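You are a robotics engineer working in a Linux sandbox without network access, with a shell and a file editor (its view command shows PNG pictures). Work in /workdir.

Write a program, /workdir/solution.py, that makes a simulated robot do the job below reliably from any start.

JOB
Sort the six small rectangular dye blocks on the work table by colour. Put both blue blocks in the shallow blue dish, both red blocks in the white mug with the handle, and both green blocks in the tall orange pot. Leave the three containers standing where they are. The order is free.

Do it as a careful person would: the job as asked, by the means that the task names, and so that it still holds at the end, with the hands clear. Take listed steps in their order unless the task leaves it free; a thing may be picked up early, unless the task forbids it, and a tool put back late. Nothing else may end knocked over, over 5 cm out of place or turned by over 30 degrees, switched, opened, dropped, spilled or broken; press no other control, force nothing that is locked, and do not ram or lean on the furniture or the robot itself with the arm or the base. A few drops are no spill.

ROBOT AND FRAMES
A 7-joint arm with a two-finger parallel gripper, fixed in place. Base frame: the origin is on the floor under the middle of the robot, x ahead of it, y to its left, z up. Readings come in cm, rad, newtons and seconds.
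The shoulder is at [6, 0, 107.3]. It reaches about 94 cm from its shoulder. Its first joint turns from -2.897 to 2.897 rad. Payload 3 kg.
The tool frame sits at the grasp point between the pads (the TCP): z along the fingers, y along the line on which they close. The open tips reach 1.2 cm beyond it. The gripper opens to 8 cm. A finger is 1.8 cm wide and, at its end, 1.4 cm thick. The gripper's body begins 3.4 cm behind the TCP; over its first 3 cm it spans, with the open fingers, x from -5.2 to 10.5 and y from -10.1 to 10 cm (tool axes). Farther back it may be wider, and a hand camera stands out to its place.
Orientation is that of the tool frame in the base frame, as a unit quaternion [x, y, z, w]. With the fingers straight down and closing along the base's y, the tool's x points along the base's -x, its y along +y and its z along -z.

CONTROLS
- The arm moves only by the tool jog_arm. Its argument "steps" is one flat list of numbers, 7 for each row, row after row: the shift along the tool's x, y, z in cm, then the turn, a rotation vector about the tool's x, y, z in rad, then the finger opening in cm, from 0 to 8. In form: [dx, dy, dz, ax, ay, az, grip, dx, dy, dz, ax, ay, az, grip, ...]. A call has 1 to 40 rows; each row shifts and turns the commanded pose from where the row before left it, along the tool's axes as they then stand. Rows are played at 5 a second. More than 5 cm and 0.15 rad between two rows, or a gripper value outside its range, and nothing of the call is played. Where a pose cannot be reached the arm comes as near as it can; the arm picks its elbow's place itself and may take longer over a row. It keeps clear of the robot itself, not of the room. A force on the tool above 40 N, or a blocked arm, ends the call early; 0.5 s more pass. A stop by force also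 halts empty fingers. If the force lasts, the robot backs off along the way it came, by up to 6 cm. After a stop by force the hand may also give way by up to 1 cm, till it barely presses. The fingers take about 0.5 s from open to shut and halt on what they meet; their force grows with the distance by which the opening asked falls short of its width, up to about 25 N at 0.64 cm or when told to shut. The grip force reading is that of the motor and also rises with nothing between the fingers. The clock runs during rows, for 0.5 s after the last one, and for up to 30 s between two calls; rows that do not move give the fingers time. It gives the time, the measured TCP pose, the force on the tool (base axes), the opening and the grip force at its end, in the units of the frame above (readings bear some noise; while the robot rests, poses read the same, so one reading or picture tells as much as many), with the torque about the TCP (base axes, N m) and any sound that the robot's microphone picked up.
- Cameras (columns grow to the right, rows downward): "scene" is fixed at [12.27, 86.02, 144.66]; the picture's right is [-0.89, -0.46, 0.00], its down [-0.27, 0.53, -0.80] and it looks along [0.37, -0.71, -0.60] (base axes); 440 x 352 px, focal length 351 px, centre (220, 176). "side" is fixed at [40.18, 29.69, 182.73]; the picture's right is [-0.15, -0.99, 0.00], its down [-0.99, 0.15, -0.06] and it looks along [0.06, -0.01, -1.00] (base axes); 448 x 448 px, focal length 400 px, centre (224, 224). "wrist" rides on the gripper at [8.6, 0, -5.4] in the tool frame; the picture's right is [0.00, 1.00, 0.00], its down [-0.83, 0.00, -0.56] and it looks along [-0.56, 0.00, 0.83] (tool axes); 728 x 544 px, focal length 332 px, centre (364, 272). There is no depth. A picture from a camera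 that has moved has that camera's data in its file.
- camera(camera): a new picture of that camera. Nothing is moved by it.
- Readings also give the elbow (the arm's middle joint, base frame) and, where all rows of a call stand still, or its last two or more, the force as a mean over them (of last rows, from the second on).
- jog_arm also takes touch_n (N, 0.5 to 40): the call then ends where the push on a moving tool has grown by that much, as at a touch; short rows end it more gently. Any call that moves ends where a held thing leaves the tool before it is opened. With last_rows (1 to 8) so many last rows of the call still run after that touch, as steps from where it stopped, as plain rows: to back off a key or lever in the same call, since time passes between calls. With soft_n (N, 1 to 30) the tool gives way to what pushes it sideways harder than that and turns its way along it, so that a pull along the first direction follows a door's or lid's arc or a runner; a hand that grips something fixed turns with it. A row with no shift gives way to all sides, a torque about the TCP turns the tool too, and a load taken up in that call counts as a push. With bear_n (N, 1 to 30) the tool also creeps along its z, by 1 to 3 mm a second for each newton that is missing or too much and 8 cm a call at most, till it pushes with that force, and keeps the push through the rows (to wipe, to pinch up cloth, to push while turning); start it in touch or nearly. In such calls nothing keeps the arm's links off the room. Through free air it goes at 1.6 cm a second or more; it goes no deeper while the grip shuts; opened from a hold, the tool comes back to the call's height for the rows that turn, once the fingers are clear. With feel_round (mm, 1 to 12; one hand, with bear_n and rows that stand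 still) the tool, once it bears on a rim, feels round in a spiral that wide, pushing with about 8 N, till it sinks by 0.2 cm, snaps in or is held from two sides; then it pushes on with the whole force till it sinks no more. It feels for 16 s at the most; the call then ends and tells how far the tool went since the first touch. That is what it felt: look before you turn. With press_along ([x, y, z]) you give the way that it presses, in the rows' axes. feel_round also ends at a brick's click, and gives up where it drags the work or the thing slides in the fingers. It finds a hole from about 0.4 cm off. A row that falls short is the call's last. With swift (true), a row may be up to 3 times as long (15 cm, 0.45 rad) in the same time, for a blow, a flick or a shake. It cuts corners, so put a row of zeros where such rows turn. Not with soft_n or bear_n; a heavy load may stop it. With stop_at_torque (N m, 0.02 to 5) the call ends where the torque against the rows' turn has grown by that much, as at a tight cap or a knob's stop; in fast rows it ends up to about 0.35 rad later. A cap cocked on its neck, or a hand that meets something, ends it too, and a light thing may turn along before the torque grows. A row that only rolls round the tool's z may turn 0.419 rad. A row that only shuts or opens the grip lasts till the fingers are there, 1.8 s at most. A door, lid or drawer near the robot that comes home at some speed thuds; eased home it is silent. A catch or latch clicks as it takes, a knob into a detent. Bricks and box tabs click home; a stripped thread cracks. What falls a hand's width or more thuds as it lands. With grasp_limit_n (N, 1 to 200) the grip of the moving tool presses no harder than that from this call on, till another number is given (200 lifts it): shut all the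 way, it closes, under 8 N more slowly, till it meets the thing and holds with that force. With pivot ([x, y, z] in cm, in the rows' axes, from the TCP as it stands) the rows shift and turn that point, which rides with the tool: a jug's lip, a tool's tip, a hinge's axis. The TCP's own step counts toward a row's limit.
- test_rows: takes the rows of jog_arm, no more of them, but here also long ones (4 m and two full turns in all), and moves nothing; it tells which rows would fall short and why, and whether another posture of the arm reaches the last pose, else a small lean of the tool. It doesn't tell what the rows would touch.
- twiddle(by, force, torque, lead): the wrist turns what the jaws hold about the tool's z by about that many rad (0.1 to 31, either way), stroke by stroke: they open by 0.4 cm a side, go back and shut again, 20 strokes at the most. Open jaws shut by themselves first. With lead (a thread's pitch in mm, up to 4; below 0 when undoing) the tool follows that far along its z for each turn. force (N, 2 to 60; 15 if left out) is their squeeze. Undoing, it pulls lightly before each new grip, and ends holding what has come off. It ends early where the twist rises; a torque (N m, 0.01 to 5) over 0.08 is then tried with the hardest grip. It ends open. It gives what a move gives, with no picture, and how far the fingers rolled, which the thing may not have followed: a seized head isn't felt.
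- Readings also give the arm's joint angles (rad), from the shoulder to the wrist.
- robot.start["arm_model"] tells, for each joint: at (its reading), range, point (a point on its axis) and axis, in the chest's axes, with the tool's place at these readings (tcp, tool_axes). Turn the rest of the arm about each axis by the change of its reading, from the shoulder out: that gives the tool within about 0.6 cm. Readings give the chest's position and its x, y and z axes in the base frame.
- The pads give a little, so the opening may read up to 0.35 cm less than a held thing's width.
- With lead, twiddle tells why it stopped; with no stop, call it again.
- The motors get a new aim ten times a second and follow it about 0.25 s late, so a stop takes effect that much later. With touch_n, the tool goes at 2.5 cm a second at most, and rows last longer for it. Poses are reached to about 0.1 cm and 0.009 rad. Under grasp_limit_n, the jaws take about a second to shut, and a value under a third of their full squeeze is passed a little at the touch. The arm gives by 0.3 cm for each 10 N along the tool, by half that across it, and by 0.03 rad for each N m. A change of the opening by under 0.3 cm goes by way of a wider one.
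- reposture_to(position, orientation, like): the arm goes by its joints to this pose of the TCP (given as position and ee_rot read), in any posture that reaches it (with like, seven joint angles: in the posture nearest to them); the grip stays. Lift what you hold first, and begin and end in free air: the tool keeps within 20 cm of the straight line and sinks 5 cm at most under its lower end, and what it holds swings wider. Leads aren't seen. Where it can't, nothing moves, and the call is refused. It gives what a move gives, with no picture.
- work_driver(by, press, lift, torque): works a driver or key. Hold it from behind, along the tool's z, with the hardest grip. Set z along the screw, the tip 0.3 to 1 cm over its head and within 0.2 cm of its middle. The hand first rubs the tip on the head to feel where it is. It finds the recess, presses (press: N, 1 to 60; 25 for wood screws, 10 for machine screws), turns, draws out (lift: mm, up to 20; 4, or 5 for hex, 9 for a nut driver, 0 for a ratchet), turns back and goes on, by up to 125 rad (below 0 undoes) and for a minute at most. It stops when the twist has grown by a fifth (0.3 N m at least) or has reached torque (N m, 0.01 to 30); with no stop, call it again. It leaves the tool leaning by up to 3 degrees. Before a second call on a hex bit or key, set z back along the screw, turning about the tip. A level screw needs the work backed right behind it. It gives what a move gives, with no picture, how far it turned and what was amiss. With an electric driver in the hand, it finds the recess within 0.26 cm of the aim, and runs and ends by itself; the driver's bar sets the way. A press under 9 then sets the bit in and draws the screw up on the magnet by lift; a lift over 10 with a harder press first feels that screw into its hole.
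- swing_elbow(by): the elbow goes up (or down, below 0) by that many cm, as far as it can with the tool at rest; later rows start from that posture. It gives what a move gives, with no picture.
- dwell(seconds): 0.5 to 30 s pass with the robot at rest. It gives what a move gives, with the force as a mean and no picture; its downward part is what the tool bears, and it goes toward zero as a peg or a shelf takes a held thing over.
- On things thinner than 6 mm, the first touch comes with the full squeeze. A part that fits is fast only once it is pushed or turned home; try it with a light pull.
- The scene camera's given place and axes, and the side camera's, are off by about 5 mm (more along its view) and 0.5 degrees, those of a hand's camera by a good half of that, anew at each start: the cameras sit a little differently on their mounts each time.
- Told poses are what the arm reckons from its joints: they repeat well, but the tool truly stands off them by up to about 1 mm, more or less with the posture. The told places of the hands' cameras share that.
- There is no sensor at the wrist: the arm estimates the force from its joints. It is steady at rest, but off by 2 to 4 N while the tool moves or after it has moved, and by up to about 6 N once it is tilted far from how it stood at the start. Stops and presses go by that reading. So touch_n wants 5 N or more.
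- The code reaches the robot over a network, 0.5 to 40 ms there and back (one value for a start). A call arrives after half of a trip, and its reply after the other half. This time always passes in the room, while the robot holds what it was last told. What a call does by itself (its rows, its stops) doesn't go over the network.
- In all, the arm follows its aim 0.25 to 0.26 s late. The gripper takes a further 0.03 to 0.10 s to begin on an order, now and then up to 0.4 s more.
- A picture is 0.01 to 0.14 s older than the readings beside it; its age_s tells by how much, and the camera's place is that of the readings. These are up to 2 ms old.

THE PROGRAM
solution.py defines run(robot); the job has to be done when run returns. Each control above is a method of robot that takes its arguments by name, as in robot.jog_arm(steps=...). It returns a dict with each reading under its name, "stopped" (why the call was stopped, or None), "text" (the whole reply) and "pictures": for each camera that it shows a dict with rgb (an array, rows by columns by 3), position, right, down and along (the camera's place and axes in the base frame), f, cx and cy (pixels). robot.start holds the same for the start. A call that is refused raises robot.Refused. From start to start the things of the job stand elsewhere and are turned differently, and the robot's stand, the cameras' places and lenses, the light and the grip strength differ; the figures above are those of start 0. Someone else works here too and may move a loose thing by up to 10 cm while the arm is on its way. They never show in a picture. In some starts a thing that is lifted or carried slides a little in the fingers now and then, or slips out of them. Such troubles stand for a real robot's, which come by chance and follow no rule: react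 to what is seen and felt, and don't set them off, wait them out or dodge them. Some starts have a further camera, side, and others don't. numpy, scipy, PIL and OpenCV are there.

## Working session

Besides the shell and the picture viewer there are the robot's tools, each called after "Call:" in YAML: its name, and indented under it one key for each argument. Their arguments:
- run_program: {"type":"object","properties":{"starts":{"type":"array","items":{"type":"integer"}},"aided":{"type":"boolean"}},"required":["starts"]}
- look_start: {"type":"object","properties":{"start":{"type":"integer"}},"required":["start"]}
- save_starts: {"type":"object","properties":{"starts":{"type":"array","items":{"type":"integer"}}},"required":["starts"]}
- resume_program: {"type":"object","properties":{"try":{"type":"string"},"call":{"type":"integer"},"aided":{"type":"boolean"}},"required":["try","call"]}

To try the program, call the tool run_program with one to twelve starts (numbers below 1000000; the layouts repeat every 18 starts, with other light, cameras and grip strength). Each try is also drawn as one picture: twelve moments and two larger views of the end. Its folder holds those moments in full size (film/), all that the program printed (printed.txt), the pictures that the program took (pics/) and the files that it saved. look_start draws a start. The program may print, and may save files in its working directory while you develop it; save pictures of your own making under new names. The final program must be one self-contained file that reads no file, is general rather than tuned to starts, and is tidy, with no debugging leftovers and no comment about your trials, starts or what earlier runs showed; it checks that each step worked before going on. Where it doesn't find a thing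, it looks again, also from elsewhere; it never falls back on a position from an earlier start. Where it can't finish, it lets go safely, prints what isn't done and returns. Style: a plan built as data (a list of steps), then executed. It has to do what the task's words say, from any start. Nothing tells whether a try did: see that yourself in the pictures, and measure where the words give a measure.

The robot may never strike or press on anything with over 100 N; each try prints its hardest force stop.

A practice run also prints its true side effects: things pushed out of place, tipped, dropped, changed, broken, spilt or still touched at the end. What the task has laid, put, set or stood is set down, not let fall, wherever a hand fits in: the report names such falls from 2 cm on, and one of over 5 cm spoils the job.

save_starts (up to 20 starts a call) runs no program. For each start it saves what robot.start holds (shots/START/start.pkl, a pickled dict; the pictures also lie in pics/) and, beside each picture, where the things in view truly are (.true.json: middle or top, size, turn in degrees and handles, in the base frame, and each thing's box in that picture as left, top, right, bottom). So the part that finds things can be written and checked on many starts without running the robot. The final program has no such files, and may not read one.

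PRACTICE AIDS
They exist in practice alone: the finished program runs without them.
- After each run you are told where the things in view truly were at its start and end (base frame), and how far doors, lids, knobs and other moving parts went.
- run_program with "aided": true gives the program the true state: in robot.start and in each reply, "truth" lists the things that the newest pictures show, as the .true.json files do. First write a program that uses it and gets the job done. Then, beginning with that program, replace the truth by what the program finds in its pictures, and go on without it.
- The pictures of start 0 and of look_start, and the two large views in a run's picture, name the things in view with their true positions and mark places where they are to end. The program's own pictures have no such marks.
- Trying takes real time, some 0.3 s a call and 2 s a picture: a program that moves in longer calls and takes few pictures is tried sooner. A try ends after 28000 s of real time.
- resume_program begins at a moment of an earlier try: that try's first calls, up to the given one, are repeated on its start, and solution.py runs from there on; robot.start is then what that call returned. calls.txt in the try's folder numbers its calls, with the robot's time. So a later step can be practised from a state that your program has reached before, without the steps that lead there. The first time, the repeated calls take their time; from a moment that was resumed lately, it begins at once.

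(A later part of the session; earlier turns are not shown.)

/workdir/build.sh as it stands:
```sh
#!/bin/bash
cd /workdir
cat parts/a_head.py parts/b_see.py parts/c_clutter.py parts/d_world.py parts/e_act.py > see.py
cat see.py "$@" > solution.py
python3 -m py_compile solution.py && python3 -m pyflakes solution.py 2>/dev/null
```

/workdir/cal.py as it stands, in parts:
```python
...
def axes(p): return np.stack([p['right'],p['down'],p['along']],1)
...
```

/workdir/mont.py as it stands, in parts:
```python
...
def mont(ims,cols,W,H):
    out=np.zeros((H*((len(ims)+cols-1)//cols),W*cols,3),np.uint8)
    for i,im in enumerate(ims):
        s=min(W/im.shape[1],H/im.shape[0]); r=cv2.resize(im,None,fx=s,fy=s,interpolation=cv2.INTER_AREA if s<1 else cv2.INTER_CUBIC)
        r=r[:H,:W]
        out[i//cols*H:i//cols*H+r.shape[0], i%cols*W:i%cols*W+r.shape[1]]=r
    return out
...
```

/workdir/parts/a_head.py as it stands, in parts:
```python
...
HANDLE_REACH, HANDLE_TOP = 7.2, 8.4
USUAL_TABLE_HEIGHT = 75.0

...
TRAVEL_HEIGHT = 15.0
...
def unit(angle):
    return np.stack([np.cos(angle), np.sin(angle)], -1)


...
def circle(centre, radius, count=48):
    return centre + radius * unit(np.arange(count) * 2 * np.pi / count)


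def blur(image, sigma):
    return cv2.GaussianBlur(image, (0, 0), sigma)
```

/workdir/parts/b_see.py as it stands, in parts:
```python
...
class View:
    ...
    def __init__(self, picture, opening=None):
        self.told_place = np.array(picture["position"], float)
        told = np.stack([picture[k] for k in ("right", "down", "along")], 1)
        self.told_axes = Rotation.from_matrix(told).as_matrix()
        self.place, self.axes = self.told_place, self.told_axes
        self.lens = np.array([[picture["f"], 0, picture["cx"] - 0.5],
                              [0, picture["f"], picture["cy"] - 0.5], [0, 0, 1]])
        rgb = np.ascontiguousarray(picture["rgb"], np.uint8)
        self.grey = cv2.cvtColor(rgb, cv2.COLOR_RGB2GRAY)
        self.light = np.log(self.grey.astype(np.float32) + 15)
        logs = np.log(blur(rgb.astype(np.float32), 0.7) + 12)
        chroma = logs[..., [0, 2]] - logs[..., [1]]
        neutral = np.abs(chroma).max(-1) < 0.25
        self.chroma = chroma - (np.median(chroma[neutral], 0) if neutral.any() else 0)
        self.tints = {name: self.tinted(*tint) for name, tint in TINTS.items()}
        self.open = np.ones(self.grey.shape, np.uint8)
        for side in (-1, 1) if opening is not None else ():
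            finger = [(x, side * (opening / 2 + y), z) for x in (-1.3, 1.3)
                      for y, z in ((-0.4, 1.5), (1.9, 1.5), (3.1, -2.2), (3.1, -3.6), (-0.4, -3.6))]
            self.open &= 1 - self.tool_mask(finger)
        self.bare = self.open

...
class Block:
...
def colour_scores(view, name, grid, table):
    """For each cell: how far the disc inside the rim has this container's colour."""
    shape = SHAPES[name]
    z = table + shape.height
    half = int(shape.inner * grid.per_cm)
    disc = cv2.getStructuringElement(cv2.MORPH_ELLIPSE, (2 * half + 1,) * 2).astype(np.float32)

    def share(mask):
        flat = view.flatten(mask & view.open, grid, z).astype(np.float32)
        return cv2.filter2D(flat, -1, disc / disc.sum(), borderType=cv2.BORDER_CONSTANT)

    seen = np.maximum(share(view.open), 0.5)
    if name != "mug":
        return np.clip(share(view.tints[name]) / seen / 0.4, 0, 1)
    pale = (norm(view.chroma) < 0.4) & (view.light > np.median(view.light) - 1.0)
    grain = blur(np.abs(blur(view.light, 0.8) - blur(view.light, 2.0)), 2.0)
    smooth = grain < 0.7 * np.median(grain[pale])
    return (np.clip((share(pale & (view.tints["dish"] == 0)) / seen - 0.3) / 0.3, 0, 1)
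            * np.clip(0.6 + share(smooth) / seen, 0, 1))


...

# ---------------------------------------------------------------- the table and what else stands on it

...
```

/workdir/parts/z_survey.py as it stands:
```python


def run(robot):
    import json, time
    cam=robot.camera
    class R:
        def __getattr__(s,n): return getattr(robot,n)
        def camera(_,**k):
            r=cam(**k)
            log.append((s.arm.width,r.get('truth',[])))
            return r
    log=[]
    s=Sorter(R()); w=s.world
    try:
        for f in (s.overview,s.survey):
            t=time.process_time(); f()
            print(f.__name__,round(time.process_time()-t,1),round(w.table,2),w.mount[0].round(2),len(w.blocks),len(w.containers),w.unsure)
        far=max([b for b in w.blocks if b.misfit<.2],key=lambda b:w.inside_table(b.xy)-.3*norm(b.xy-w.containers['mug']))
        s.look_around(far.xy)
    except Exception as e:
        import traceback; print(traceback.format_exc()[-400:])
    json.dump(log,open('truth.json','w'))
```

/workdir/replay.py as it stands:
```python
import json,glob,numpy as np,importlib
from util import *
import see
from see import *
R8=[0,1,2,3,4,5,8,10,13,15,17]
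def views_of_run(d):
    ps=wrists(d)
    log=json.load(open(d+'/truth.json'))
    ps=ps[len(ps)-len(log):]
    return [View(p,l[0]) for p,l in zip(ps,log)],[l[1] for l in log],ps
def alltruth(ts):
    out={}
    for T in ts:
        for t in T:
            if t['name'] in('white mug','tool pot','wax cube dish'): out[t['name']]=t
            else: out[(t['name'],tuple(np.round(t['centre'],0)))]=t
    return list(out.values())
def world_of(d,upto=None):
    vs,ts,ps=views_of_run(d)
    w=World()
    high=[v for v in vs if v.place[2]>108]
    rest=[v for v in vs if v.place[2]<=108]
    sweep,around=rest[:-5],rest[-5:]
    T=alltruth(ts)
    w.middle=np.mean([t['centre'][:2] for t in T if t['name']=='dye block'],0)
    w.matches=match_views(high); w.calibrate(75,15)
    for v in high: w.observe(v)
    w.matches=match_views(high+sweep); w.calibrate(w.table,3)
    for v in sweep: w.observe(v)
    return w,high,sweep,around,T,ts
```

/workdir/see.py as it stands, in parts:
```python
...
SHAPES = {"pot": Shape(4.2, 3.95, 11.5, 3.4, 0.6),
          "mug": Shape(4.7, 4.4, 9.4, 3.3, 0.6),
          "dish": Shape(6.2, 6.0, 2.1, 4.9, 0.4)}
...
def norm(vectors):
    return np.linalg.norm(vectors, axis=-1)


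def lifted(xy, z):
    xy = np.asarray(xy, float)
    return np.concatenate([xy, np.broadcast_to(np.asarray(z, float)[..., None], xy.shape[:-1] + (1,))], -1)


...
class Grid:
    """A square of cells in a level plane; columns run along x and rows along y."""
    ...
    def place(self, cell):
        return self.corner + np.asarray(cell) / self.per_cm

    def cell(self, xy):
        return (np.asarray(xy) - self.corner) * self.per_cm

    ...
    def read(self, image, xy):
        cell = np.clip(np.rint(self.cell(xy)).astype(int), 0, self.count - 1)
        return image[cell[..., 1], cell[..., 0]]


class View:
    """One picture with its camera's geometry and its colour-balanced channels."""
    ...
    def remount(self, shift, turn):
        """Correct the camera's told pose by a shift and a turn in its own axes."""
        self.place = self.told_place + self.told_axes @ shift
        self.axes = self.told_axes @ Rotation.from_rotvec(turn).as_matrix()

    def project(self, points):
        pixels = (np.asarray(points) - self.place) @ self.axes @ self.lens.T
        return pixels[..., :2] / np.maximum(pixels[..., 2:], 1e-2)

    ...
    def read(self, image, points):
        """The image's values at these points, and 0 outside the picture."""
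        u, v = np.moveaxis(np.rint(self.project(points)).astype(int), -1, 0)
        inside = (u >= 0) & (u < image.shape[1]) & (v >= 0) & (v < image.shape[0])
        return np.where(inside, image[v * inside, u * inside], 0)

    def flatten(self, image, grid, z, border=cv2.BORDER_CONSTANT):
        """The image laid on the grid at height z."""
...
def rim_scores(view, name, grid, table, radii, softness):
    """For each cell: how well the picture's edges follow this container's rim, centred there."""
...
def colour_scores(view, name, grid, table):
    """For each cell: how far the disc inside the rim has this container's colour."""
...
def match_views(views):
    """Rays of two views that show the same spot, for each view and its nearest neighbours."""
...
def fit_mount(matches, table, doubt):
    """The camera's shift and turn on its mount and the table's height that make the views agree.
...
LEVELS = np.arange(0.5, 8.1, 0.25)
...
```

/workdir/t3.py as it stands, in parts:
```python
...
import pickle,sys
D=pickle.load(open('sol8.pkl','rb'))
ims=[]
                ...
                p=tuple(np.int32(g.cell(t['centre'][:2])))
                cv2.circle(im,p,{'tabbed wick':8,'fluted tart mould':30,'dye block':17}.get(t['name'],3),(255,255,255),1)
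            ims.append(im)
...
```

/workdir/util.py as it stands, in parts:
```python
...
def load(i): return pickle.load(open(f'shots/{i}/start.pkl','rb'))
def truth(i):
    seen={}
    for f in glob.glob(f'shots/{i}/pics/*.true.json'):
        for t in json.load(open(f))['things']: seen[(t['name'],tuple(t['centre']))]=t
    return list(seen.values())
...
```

View /workdir/v/b.png

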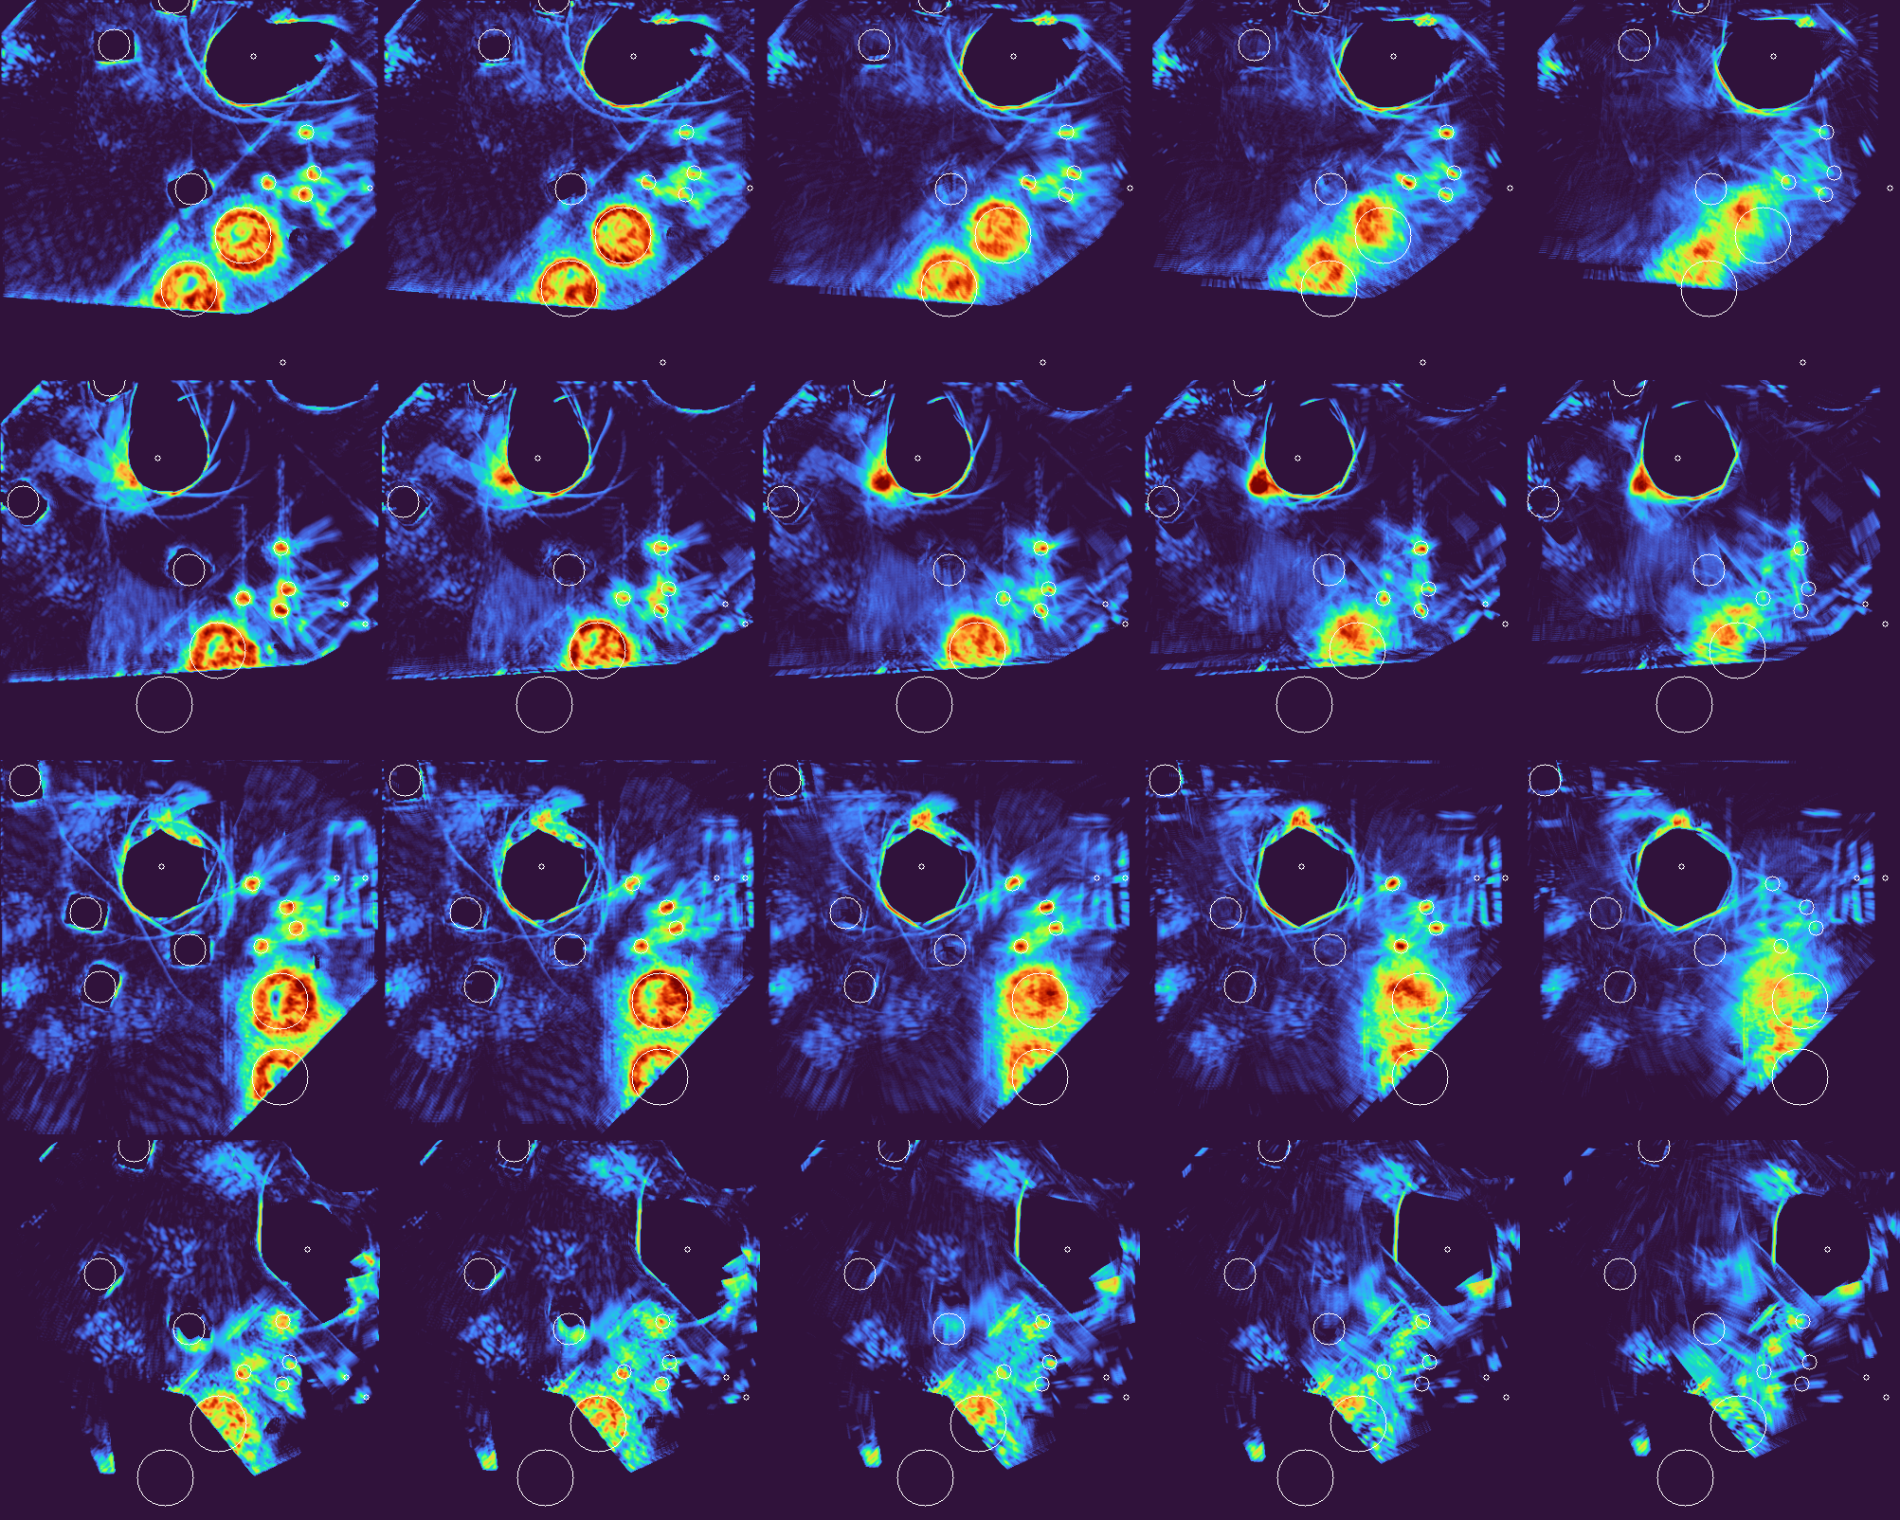

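```bash
cd /workdir && cat > parts/c_clutter.py <<'EOF'


def disc(radius):
    return cv2.getStructuringElement(cv2.MORPH_ELLIPSE, (2 * int(radius) + 1,) * 2)


def oddness_between(total, count, low, high):
    chosen = (LEVELS >= low) & (LEVELS <= high)
    return total[chosen].sum(0) / (count[chosen].sum(0) + chosen.sum())


def clutter_heights(total, count, grid):
    """The height of what stands on each cell, from broad things to thin poles."""
    heights = np.zeros(total.shape[1:], np.float32)
    foot = blur(oddness_between(total, count, 0.5, 1.75), 0.2 * grid.per_cm) > 0.45
    broad = cv2.morphologyEx(np.uint8(ndimage.binary_fill_holes(foot)), cv2.MORPH_OPEN, disc(1.2 * grid.per_cm))
    solid = np.array([blur(layer, 0.3 * grid.per_cm) > 0.45 for layer in total / (count + 1)])
    solid[LEVELS < 2] = True
    tops = LEVELS[np.cumprod(solid, 0).sum(0) - 1]
    labels, number = ndimage.label(broad)
    for label in range(1, number + 1):
        # Seen from above, a broad thing hides a cone of air over it; only its outer part tells its height.
        top = np.percentile(tops[labels == label], 25)
        heights[labels == label] = top if top < LEVELS[-1] else TRAVEL_HEIGHT - 2
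    shaft = blur(oddness_between(total, count, 2.25, 5.75), 0.1 * grid.per_cm)
    peaks = shaft - cv2.morphologyEx(shaft, cv2.MORPH_OPEN, disc(0.7 * grid.per_cm))
    poles = (shaft > 0.38) & (peaks > 0.12) & (oddness_between(total, count, 0.5, 1.25) > 0.4) & (broad == 0)
    return np.maximum(heights, POLE_HEIGHT * poles)


def handle_sector(total, count, grid, mug):
    """The directions from the mug's middle in which its handle may stand."""
    angles = np.radians(np.arange(0, 360, 4))
    places = mug + np.arange(5.5, 6.7, 0.2)[:, None, None] * unit(angles)
    chosen = (LEVELS >= 3.5) & (LEVELS <= 7.5)
    inside = np.abs(grid.cell(places) - grid.count / 2).max(-1) < grid.count / 2
    odd, seen = ((grid.read(volume[chosen].mean(0), places) * inside).mean(0) for volume in (total, count))
    belief = (odd + 0.5) / (seen + 1)
    return angles[belief > max(0.3, 0.7 * belief[seen > 1.5].max(initial=0))]
EOF
grep -q POLE_HEIGHT parts/a_head.py || sed -i 's/^USUAL_TABLE_HEIGHT = 75.0/POLE_HEIGHT = 6.3\nUSUAL_TABLE_HEIGHT = 75.0/' parts/a_head.py
./build.sh parts/z_survey.py
cat > t4.py <<'EOF'
from replay import *
import pickle,sys
D=pickle.load(open('sol8.pkl','rb'))
ims=[]
for i in R8:
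    d=D[i]; g=Grid(d['site'],20,10)
    total,count,n=d['res'][1]
    total,count=total.astype(np.float32),count.astype(np.float32)
    H=clutter_heights(total,count,g)
    im=cv2.applyColorMap(np.uint8(np.clip(H/8,0,1)*255),cv2.COLORMAP_TURBO)
    for t in d['T']:
        p=tuple(np.int32(g.cell(t['centre'][:2])))
        cv2.circle(im,p,{'tabbed wick':8,'fluted tart mould':30,'dye block':17}.get(t['name'],3),(255,255,255),1)
    mug=d['cont']['mug']; yaw=[t['yaw'] for t in d['T'] if t['name']=='white mug'][0]
    for a in handle_sector(total,count,g,mug):
        cv2.circle(im,tuple(np.int32(g.cell(mug+7*unit(a)))),2,(0,255,255),-1)
    cv2.line(im,tuple(np.int32(g.cell(mug))),tuple(np.int32(g.cell(mug+6*unit(np.radians(yaw))))),(255,255,255),1)
    cv2.putText(im,str(i),(5,20),0,0.7,(255,255,255),2)
    ims.append(im)
cv2.imwrite('v/c.png',mont(ims,4,340,340))
EOF
python3 t4.py
```

```text
(no output)
```

View /workdir/v/c.png

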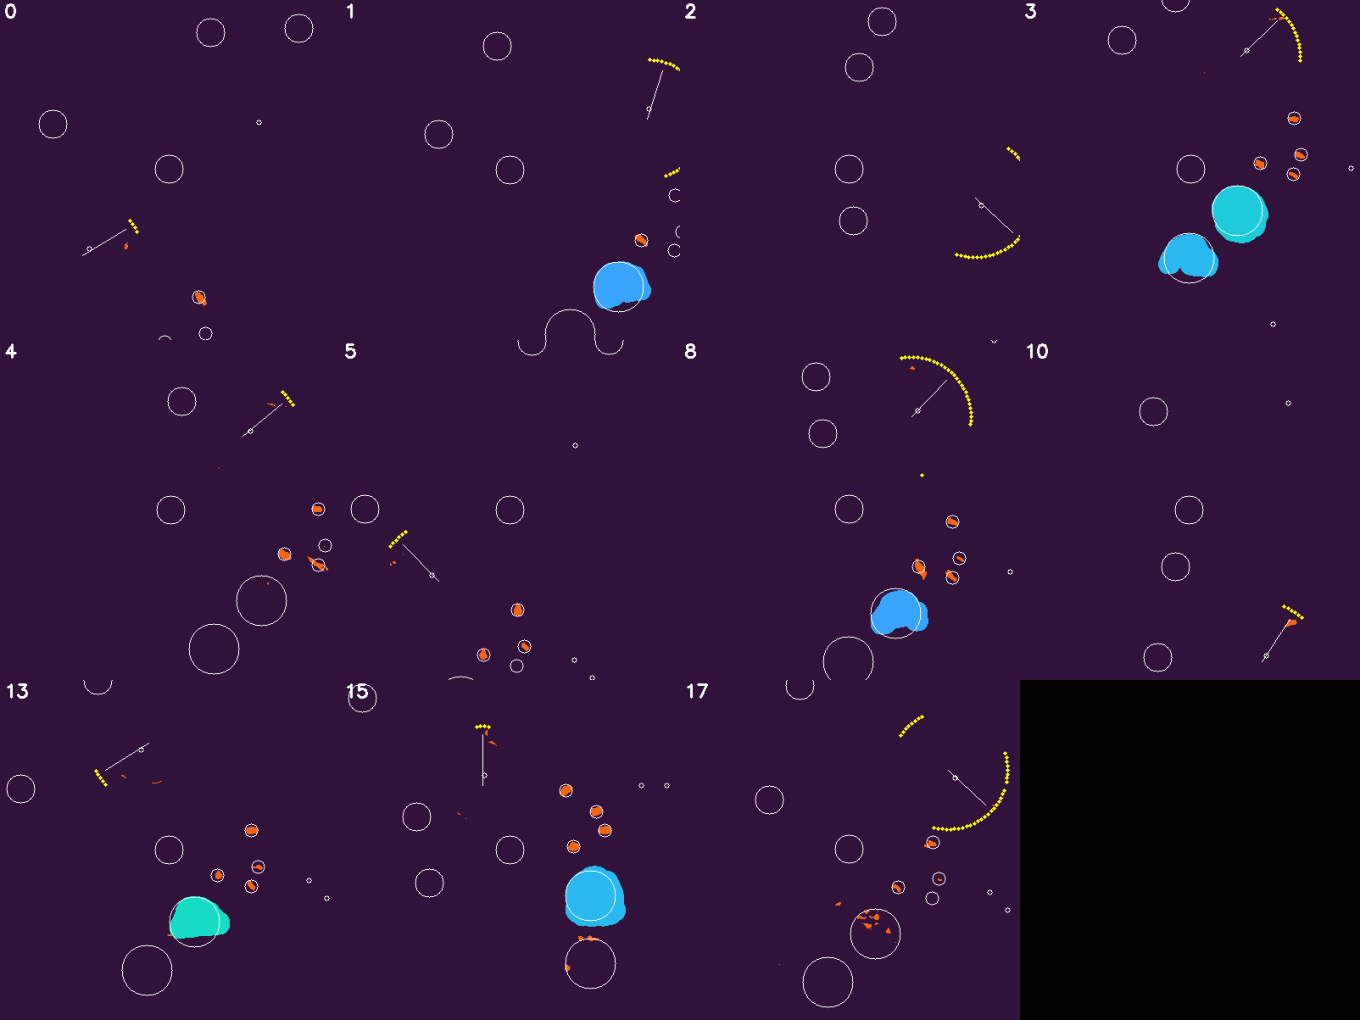

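```bash
cd /workdir && cat > t5.py <<'EOF'
from replay import *
import collections
res=collections.defaultdict(list)
for i in R8:
    ts=[l[1] for l in json.load(open(f'runs/008_start{i}/truth.json'))]
    T=alltruth(ts+[truth(i)])
    job=np.array([t['centre'][:2] for t in T if t['name'] in('dye block','white mug','tool pot','wax cube dish')])
    for t in T:
        top=t.get('foot_top_z',[0,0])[1]
        if top>82.5 and t['name'] not in('white mug','tool pot'):
            res[t['name']].append((round(norm(job-t['centre'][:2]).min(),1),i,top-76,t.get('size')))
for k,v in res.items(): print(k,sorted(v)[:2])
EOF
python3 t5.py
```

```text
stain remover spray [(np.float64(37.6), 4, 22.5, [9.9, 5.2, 22.5]), (np.float64(39.6), 3, 22.5, [9.9, 5.2, 22.5])]
bamboo skewer [(np.float64(33.3), 5, 20.799999999999997, [0.4, 0.4, 19.6]), (np.float64(35.6), 2, 20.799999999999997, [0.4, 0.4, 19.6])]
```

```bash
cd /workdir && cat > mk8.py <<'EOF'
from replay import *
import pickle
out=[]
for i in R8:
    vs,ts,ps=views_of_run(f'runs/008_start{i}')
    m=match_views(vs); sh,tu,z,_=fit_mount(m,76,0.05)
    log=json.load(open(f'runs/008_start{i}/truth.json'))
    last={}
    for T in ts[::-1]:
        for t in T: last[t['name']]=t
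    for k,(v,p,T) in enumerate(zip(vs,ps,ts)):
        v.remount(sh,tu)
        for t in T: last[t['name']]=t
        mug=last['white mug']; 
        c={'mug':np.array(mug['centre'][:2])-1.1*unit(np.radians(mug['yaw'])),'pot':np.array(last['tool pot']['centre'][:2]),'dish':np.array(last['wax cube dish']['centre'][:2])}
        q=dict(p); q['position']=v.place; q['right'],q['down'],q['along']=v.axes.T
        out.append((i,k,q,log[k][0],c))
pickle.dump(out,open('al8.pkl','wb'))
EOF
python3 mk8.py
cat > t6.py <<'EOF'
from replay import *
import pickle,sys
A=pickle.load(open('al8.pkl','rb'))
name='mug'; shape=SHAPES[name]
tr=[];fa=[]
for i,k,q,op,c in A:
    v=View(q,op)
    grid=Grid(v.place[:2],45,5)
    rs=rim_scores(v,name,grid,76,(shape.radius,shape.inner),0.15); cs=colour_scores(v,name,grid,76); s=rs*cs
    d=norm(grid.places()-c[name])
    seen=v.read(v.open,lifted(circle(c[name],shape.radius),76+shape.height)).mean()
    if seen>0.9 and d.min()<0.3:
        j=np.argmax(s*(d<0.8)); tr.append((round(float(s.flat[j]),2),round(float(rs.flat[j]),2),i,k,round(norm(c[name]-v.place[:2]))))
    j=np.argmax(s*(d>1.2)); fa.append((round(float(s.flat[j]),2),i,k,round(d.flat[j],1)))
print(len(tr),sorted(tr)[:12],np.median([t[0] for t in tr])); print(sorted(fa)[::-1][:12])
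EOF
python3 t6.py | sed 's/np.float64//g'
```

```text
44 [(0.52, 0.52, 1, 4, 38), (0.55, 0.55, 1, 0, 23), (0.57, 0.57, 1, 20, 10), (0.57, 0.57, 2, 4, 22), (0.58, 0.58, 2, 12, 1), (0.59, 0.59, 1, 13, 2), (0.59, 0.59, 2, 1, 25), (0.59, 0.59, 3, 10, 12), (0.6, 0.6, 13, 20, 2), (0.6, 0.6, 17, 0, 24), (0.62, 0.62, 4, 4, 28), (0.62, 0.62, 15, 20, 3)] 0.66
[(0.55, 2, 4, (21.5)), (0.53, 13, 3, (25.1)), (0.49, 0, 14, (1.8)), (0.48, 8, 1, (20.1)), (0.48, 1, 2, (37.9)), (0.47, 15, 1, (21.4)), (0.46, 10, 5, (45.5)), (0.46, 4, 21, (1.4)), (0.45, 15, 2, (34.5)), (0.45, 10, 4, (24.9)), (0.45, 0, 20, (1.2)), (0.44, 17, 13, (1.2))]
```

```bash
cd /workdir && cat > t7.py <<'EOF'
from replay import *
import pickle,sys
A={(a[0],a[1]):a for a in pickle.load(open('al8.pkl','rb'))}
name='mug'; shape=SHAPES[name]
ims=[]
for true,keys in ((1,[(1,4),(1,0),(1,20),(2,12),(1,13),(3,10)]),(0,[(2,4),(13,3),(0,14),(8,1),(1,2),(15,1)])):
  for key in keys:
    i,k,q,op,c=A[key]; v=View(q,op)
    grid=Grid(v.place[:2],45,5)
    s=rim_scores(v,name,grid,76,(shape.radius,shape.inner),0.15)*colour_scores(v,name,grid,76)
    d=norm(grid.places()-c[name])
    j=np.argmax(s*((d<0.8) if true else (d>1.2))); xy=grid.places().reshape(-1,2)[j]
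    g=Grid(xy,7,16); im=v.flatten(q['rgb'],g,76+9.3)[...,::-1].copy()
    for p in circle(xy,4.7,24): cv2.circle(im,tuple(np.int32(g.cell(p))),1,(0,0,255),-1)
    ims.append(im)
cv2.imwrite('v/c.png',mont(ims,6,225,225))
EOF
python3 t7.py
```

```text
(no output)
```

View /workdir/v/c.png

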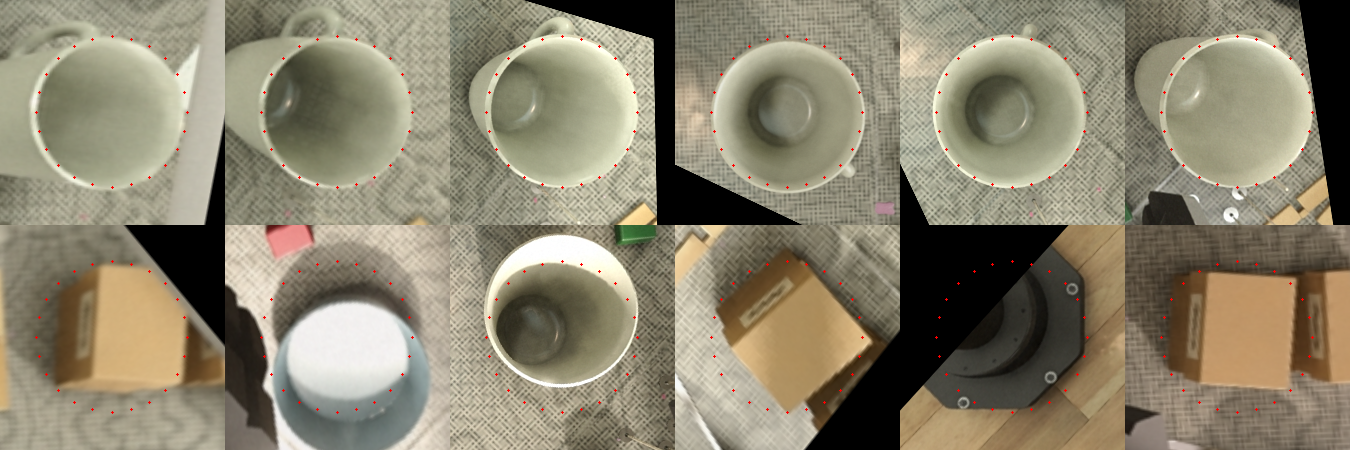

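```bash
cd /workdir && cat > t8.py <<'EOF'
from replay import *
import pickle,sys
A=pickle.load(open('al8.pkl','rb'))
name='mug'; shape=SHAPES[name]
def feats(v,xy):
    g=Grid(xy,4.1,8); P=g.places(); P=lifted(P[norm(P-xy)<4.1],76+9.3)
    ok=v.read(v.open,P)>0
    if ok.sum()<20: return None
    P=P[ok]
    n=v.read(norm(v.chroma),P); L=v.read(v.light,P)-np.median(v.light)
    grain = blur(np.abs(blur(v.light, 0.8) - blur(v.light, 2.0)), 2.0)
    pale=(norm(v.chroma)<0.4)
    gr=v.read(grain,P)/np.median(grain[pale])
    ch=np.array([np.median(v.read(np.ascontiguousarray(v.chroma[...,k]),P)) for k in (0,1)])
    # arcs
    ang=np.arange(360)*np.pi/180; r=np.arange(3.9,5.3,0.05)
    Q=lifted(xy+r[:,None,None]*unit(ang),76+9.3)
    uv=np.float32(v.project(Q)); pol=cv2.remap(v.light,uv[...,0],uv[...,1],cv2.INTER_LINEAR); val=v.read(v.open,Q).all(0)
    pol=ndimage.gaussian_filter(pol,(1,0),mode='nearest')
    dr=np.gradient(pol,axis=0); dt=np.gradient(pol,axis=1)*0.05/(4.6*np.pi/180)
    m=ndimage.uniform_filter1d(dr,15,axis=1,mode='wrap'); e=ndimage.uniform_filter1d(dr*dr+2*dt*dt,15,axis=1,mode='wrap')
    coh=(m*m/(e+0.008**2))[(r>4.25)&(r<4.95)].max(0)
    return np.r_[(n<0.2).mean(),(n<0.3).mean(),np.median(L),(gr<0.7).mean(),ch,(coh*val).sum()/max(val.sum(),250)]
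tr=[];fa=[]
for i,k,q,op,c in A:
    v=View(q,op)
    grid=Grid(v.place[:2],45,5)
    rs=rim_scores(v,name,grid,76,(shape.radius,shape.inner),0.15); cs=colour_scores(v,name,grid,76); s=rs*cs
    d=norm(grid.places()-c[name]); PL=grid.places().reshape(-1,2)
    seen=v.read(v.open,lifted(circle(c[name],shape.radius),76+shape.height)).mean()
    if seen>0.75 and d.min()<0.3:
        j=np.argmax(s*(d<0.8)); tr.append(np.r_[s.flat[j],feats(v,PL[j])])
    j=np.argmax(s*(d>2.5))
    f=feats(v,PL[j])
    if s.flat[j]>0.3 and f is not None: fa.append(np.r_[s.flat[j],f])
np.set_printoptions(precision=2,suppress=True,linewidth=150)
print('score p.2 p.3 L smooth c0 c1 coh',len(tr),len(fa))
print(np.percentile(tr,[0,5,50,95,100],axis=0)); print(np.percentile(fa,[0,5,50,95,100],axis=0))
pickle.dump((tr,fa),open('f.pkl','wb'))
EOF
python3 t8.py
```

```text
score p.2 p.3 L smooth c0 c1 coh 60 114
[[ 0.44  1.    1.   -0.3   0.76 -0.02 -0.12  0.74]
 [ 0.55  1.    1.   -0.27  0.83 -0.02 -0.1   0.88]
 [ 0.65  1.    1.   -0.1   0.94 -0.01 -0.07  0.93]
 [ 0.75  1.    1.    0.15  0.99 -0.   -0.04  0.96]
 [ 0.78  1.    1.    0.34  1.   -0.   -0.01  0.97]]
[[ 0.3   0.03  0.09 -1.01  0.24 -0.26 -0.28  0.26]
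 [ 0.31  0.06  0.3  -0.95  0.33 -0.19 -0.24  0.31]
 [ 0.34  0.85  1.   -0.15  0.59  0.01 -0.06  0.43]
 [ 0.45  1.    1.    0.52  0.92  0.16  0.1   0.52]
 [ 0.55  1.    1.    0.74  1.    0.21  0.11  0.6 ]]
```

```bash
cd /workdir && python3 - <<'EOF'
s=open('parts/b_see.py').read()
a=s.index('    pale = (norm(view.chroma) < 0.4)'); b=s.index('# ---------------------------------------------------------------- the table and what')
new='''    pale = (norm(view.chroma) < 0.24) & (view.light > np.median(view.light) - 1.0)
    grain = blur(np.abs(blur(view.light, 0.8) - blur(view.light, 2.0)), 2.0)
    smooth = grain < 0.7 * np.median(grain[pale]) if pale.any() else pale
    return (np.clip((share(pale & (view.tints["dish"] == 0)) / seen - 0.35) / 0.3, 0, 1)
            * np.clip(0.4 + share(smooth) / seen, 0, 1))


def rim_sharpness(view, name, table, centre):
    """The share of this container's rim along which the picture has a clean edge."""
    shape = SHAPES[name]
    radii = np.arange(shape.inner - 0.35, shape.radius + 0.45, 0.05)
    points = lifted(centre + radii[:, None, None] * circle(0, 1.0, 360), table + shape.height - 0.1)
    pixels = np.float32(view.project(points))
    edge = energy = 0
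    for channel in (view.light, 2 * view.chroma[..., 0], 2 * view.chroma[..., 1]):
        unrolled = ndimage.gaussian_filter(cv2.remap(channel, pixels, None, cv2.INTER_LINEAR), (1, 0), mode="nearest")
        outward, around = np.gradient(unrolled, 0.05, np.radians(shape.radius))
        edge = edge + ndimage.uniform_filter1d(outward, 15, mode="wrap") ** 2
        energy = energy + ndimage.uniform_filter1d(outward ** 2 + 2 * around ** 2, 15, mode="wrap")
    seen = view.read(view.open, points).all(0)
    return ((edge / (energy + 0.16 ** 2))[4:-4].max(0) * seen).sum() / max(seen.sum(), 250)


def find_rim(view, name, table, centre, reach):
    """The best place for this container within reach of centre, and its score."""
    shape = SHAPES[name]
    grid = Grid(centre, reach + shape.radius + 1, 5)
    colour = colour_scores(view, name, grid, table) * (norm(grid.places() - centre) <= reach)
    scores = rim_scores(view, name, grid, table, (shape.radius, shape.inner), 0.15) * colour
    place = grid.place(np.unravel_index(np.argmax(scores), scores.shape)[::-1])
    fine = Grid(place, shape.radius + 1.2, 20)
    sharp = rim_scores(view, name, fine, table, np.linspace(shape.inner, shape.radius, 5), 0.06)
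    sharp = blur(sharp, 1.5) * (norm(fine.places() - place) < 0.5)
    place = fine.place(np.unravel_index(np.argmax(sharp), sharp.shape)[::-1])
    return place, float(rim_sharpness(view, name, table, place) * grid.read(colour, place))


'''
open('parts/b_see.py','w').write(s[:a]+new+s[b:])
EOF
./build.sh parts/z_survey.py
cat > t6.py <<'EOF'
from replay import *
import pickle,sys
A=pickle.load(open('al8.pkl','rb'))
R={n:([],[]) for n in SHAPES}
for i,k,q,op,c in A:
    v=View(q,op)
    for name,shape in SHAPES.items():
        xy,s=find_rim(v,name,76,v.place[:2],42)
        seen=v.read(v.open,lifted(circle(c[name],shape.radius),76+shape.height)).mean()
        e=norm(xy-c[name])
        if seen>0.9 and norm(c[name]-v.place[:2])<35: R[name][0].append((round(s,2) if e<0.8 else 0,i,k,round(e,2)))
        if e>0.8: R[name][1].append((round(s,2),i,k,round(e,1)))
for n,(t,f) in R.items():
    print(n,len(t),sorted(t)[:5],'maxerr',max(x[3] for x in t)); print('  false',sorted(f)[::-1][:7])
EOF
python3 t6.py | sed 's/np.float64//g'
```

```text
pot 21 [(0.94, 8, 3, (0.24)), (0.95, 3, 3, (0.28)), (0.96, 0, 3, (0.21)), (0.97, 10, 3, (0.25)), (0.98, 0, 6, (0.08))] maxerr 0.33
  false [(0.78, 5, 14, (25.0)), (0.59, 13, 5, (47.5)), (0.54, 8, 5, (13.6)), (0.51, 3, 5, (14.8)), (0.5, 1, 2, (7.2)), (0.48, 8, 2, (6.5)), (0.47, 3, 0, (14.5))]
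mug 42 [(0.88, 1, 0, (0.23)), (0.89, 1, 20, (0.26)), (0.9, 2, 1, (0.23)), (0.92, 2, 4, (0.24)), (0.92, 4, 4, (0.04))] maxerr 0.28
  false [(0.51, 2, 16, (56.2)), (0.49, 17, 21, (16.1)), (0.49, 17, 15, (39.4)), (0.49, 13, 6, (27.9)), (0.48, 10, 2, (8.1)), (0.48, 8, 15, (45.3)), (0.46, 13, 5, (28.7))]
dish 53 [(0.89, 15, 1, (0.08)), (0.89, 15, 2, (0.18)), (0.9, 1, 2, (0.09)), (0.9, 5, 1, (0.05)), (0.91, 3, 1, (0.15))] maxerr 0.18
  false [(0.44, 13, 0, (2.7)), (0.44, 2, 4, (1.5)), (0.33, 10, 4, (1.7)), (0.26, 2, 11, (1.7)), (0.2, 10, 9, (1.0)), (0.19, 8, 17, (1.6)), (0.14, 1, 12, (1.4))]
```

```bash
cd /workdir && cat > t7.py <<'EOF'
from replay import *
import pickle,sys
A={(a[0],a[1]):a for a in pickle.load(open('al8.pkl','rb'))}
ims=[]
for key in ((5,14),(13,5),(8,5)):
    i,k,q,op,c=A[key]; v=View(q,op)
    xy,s=find_rim(v,'pot',76,v.place[:2],42)
    im=q['rgb'][...,::-1].copy()
    for p in v.project(lifted(circle(xy,4.2,24),87.4)): cv2.circle(im,tuple(np.int32(p)),3,(255,0,0),-1)
    ims.append(im)
cv2.imwrite('v/c.png',mont(ims,3,400,300))
EOF
python3 t7.py
```

```text
(no output)
```

View /workdir/v/c.png

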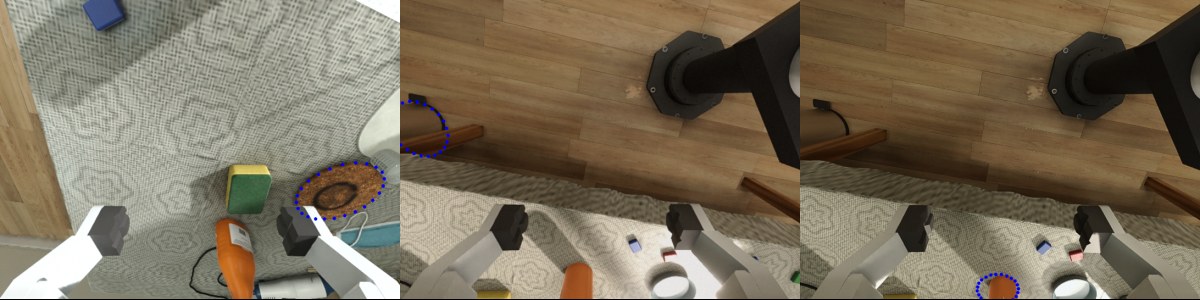

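```bash
cd /workdir && python3 - <<'EOF'
s=open('parts/b_see.py').read()
a=s.index('    seen = np.maximum(share(view.open), 0.5)'); b=s.index('def rim_sharpness')
new='''    seen = np.maximum(share(view.open), 0.5)
    if name == "mug":
        coloured = (share(view.pale & (1 - view.tints["dish"])) / seen - 0.35) / 0.3
    else:
        coloured = share(view.tints[name]) / seen / 0.4
    return np.clip(coloured, 0, 1) * np.clip(0.3 + 1.4 * share(view.smooth) / seen, 0, 1)


'''
s=s[:a]+new+s[b:]
s=s.replace('''        self.open = np.ones(self.grey.shape, np.uint8)
''','''        self.pale = np.uint8((norm(self.chroma) < 0.24) & (self.light > np.median(self.light) - 1.0))
        grain = blur(np.abs(blur(self.light, 0.8) - blur(self.light, 2.0)), 2.0)
        self.smooth = np.uint8(grain < 0.7 * np.median(grain[self.pale > 0] if self.pale.any() else grain))
        self.open = np.ones(self.grey.shape, np.uint8)
''')
s=s.replace('''"""For each cell: how far the disc inside the rim has this container's colour."""''','''"""For each cell: how far the disc inside the rim is smooth and has this container's colour."""''')
s=s.replace('''    half = int(shape.inner * grid.per_cm)
    disc = cv2.getStructuringElement(cv2.MORPH_ELLIPSE, (2 * half + 1,) * 2).astype(np.float32)
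''','''    inside = np.float32(disc(shape.inner * grid.per_cm))
''').replace("cv2.filter2D(flat, -1, disc / disc.sum(),","cv2.filter2D(flat, -1, inside / inside.sum(),")
open('parts/b_see.py','w').write(s)
c=open('parts/c_clutter.py').read()
a=c.index('def disc(');b=c.index('def oddness_between')
d=c[a:b]; open('parts/c_clutter.py','w').write(c[:a]+c[b:])
h=open('parts/a_head.py').read()
open('parts/a_head.py','w').write(h.replace('def blur(',d+'def blur('))
EOF
./build.sh parts/z_survey.py; python3 t6.py | sed 's/np.float64//g'
```

```text
pot 21 [(0.94, 8, 3, (0.24)), (0.95, 3, 3, (0.28)), (0.96, 0, 3, (0.21)), (0.97, 10, 3, (0.25)), (0.97, 17, 3, (0.33))] maxerr 0.33
  false [(0.59, 13, 5, (47.5)), (0.54, 8, 5, (13.6)), (0.5, 1, 2, (7.2)), (0.48, 8, 2, (6.5)), (0.47, 3, 0, (14.5)), (0.46, 17, 0, (13.8)), (0.45, 13, 16, (8.1))]
mug 42 [(0.88, 1, 0, (0.23)), (0.89, 1, 20, (0.26)), (0.9, 2, 1, (0.23)), (0.92, 2, 4, (0.24)), (0.92, 4, 4, (0.04))] maxerr 0.28
  false [(0.53, 17, 21, (16.1)), (0.51, 2, 16, (56.2)), (0.49, 17, 15, (39.4)), (0.49, 13, 6, (27.9)), (0.49, 13, 5, (28.7)), (0.49, 13, 3, (24.8)), (0.48, 10, 2, (8.1))]
dish 53 [(0.89, 15, 1, (0.08)), (0.89, 15, 2, (0.18)), (0.9, 1, 2, (0.09)), (0.9, 5, 1, (0.05)), (0.91, 3, 1, (0.15))] maxerr 0.18
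  false [(0.44, 2, 4, (1.5)), (0.33, 10, 4, (1.7)), (0.28, 13, 0, (2.7)), (0.23, 2, 11, (1.7)), (0.19, 8, 17, (1.6)), (0.16, 10, 9, (1.0)), (0.14, 15, 20, (14.9))]
```

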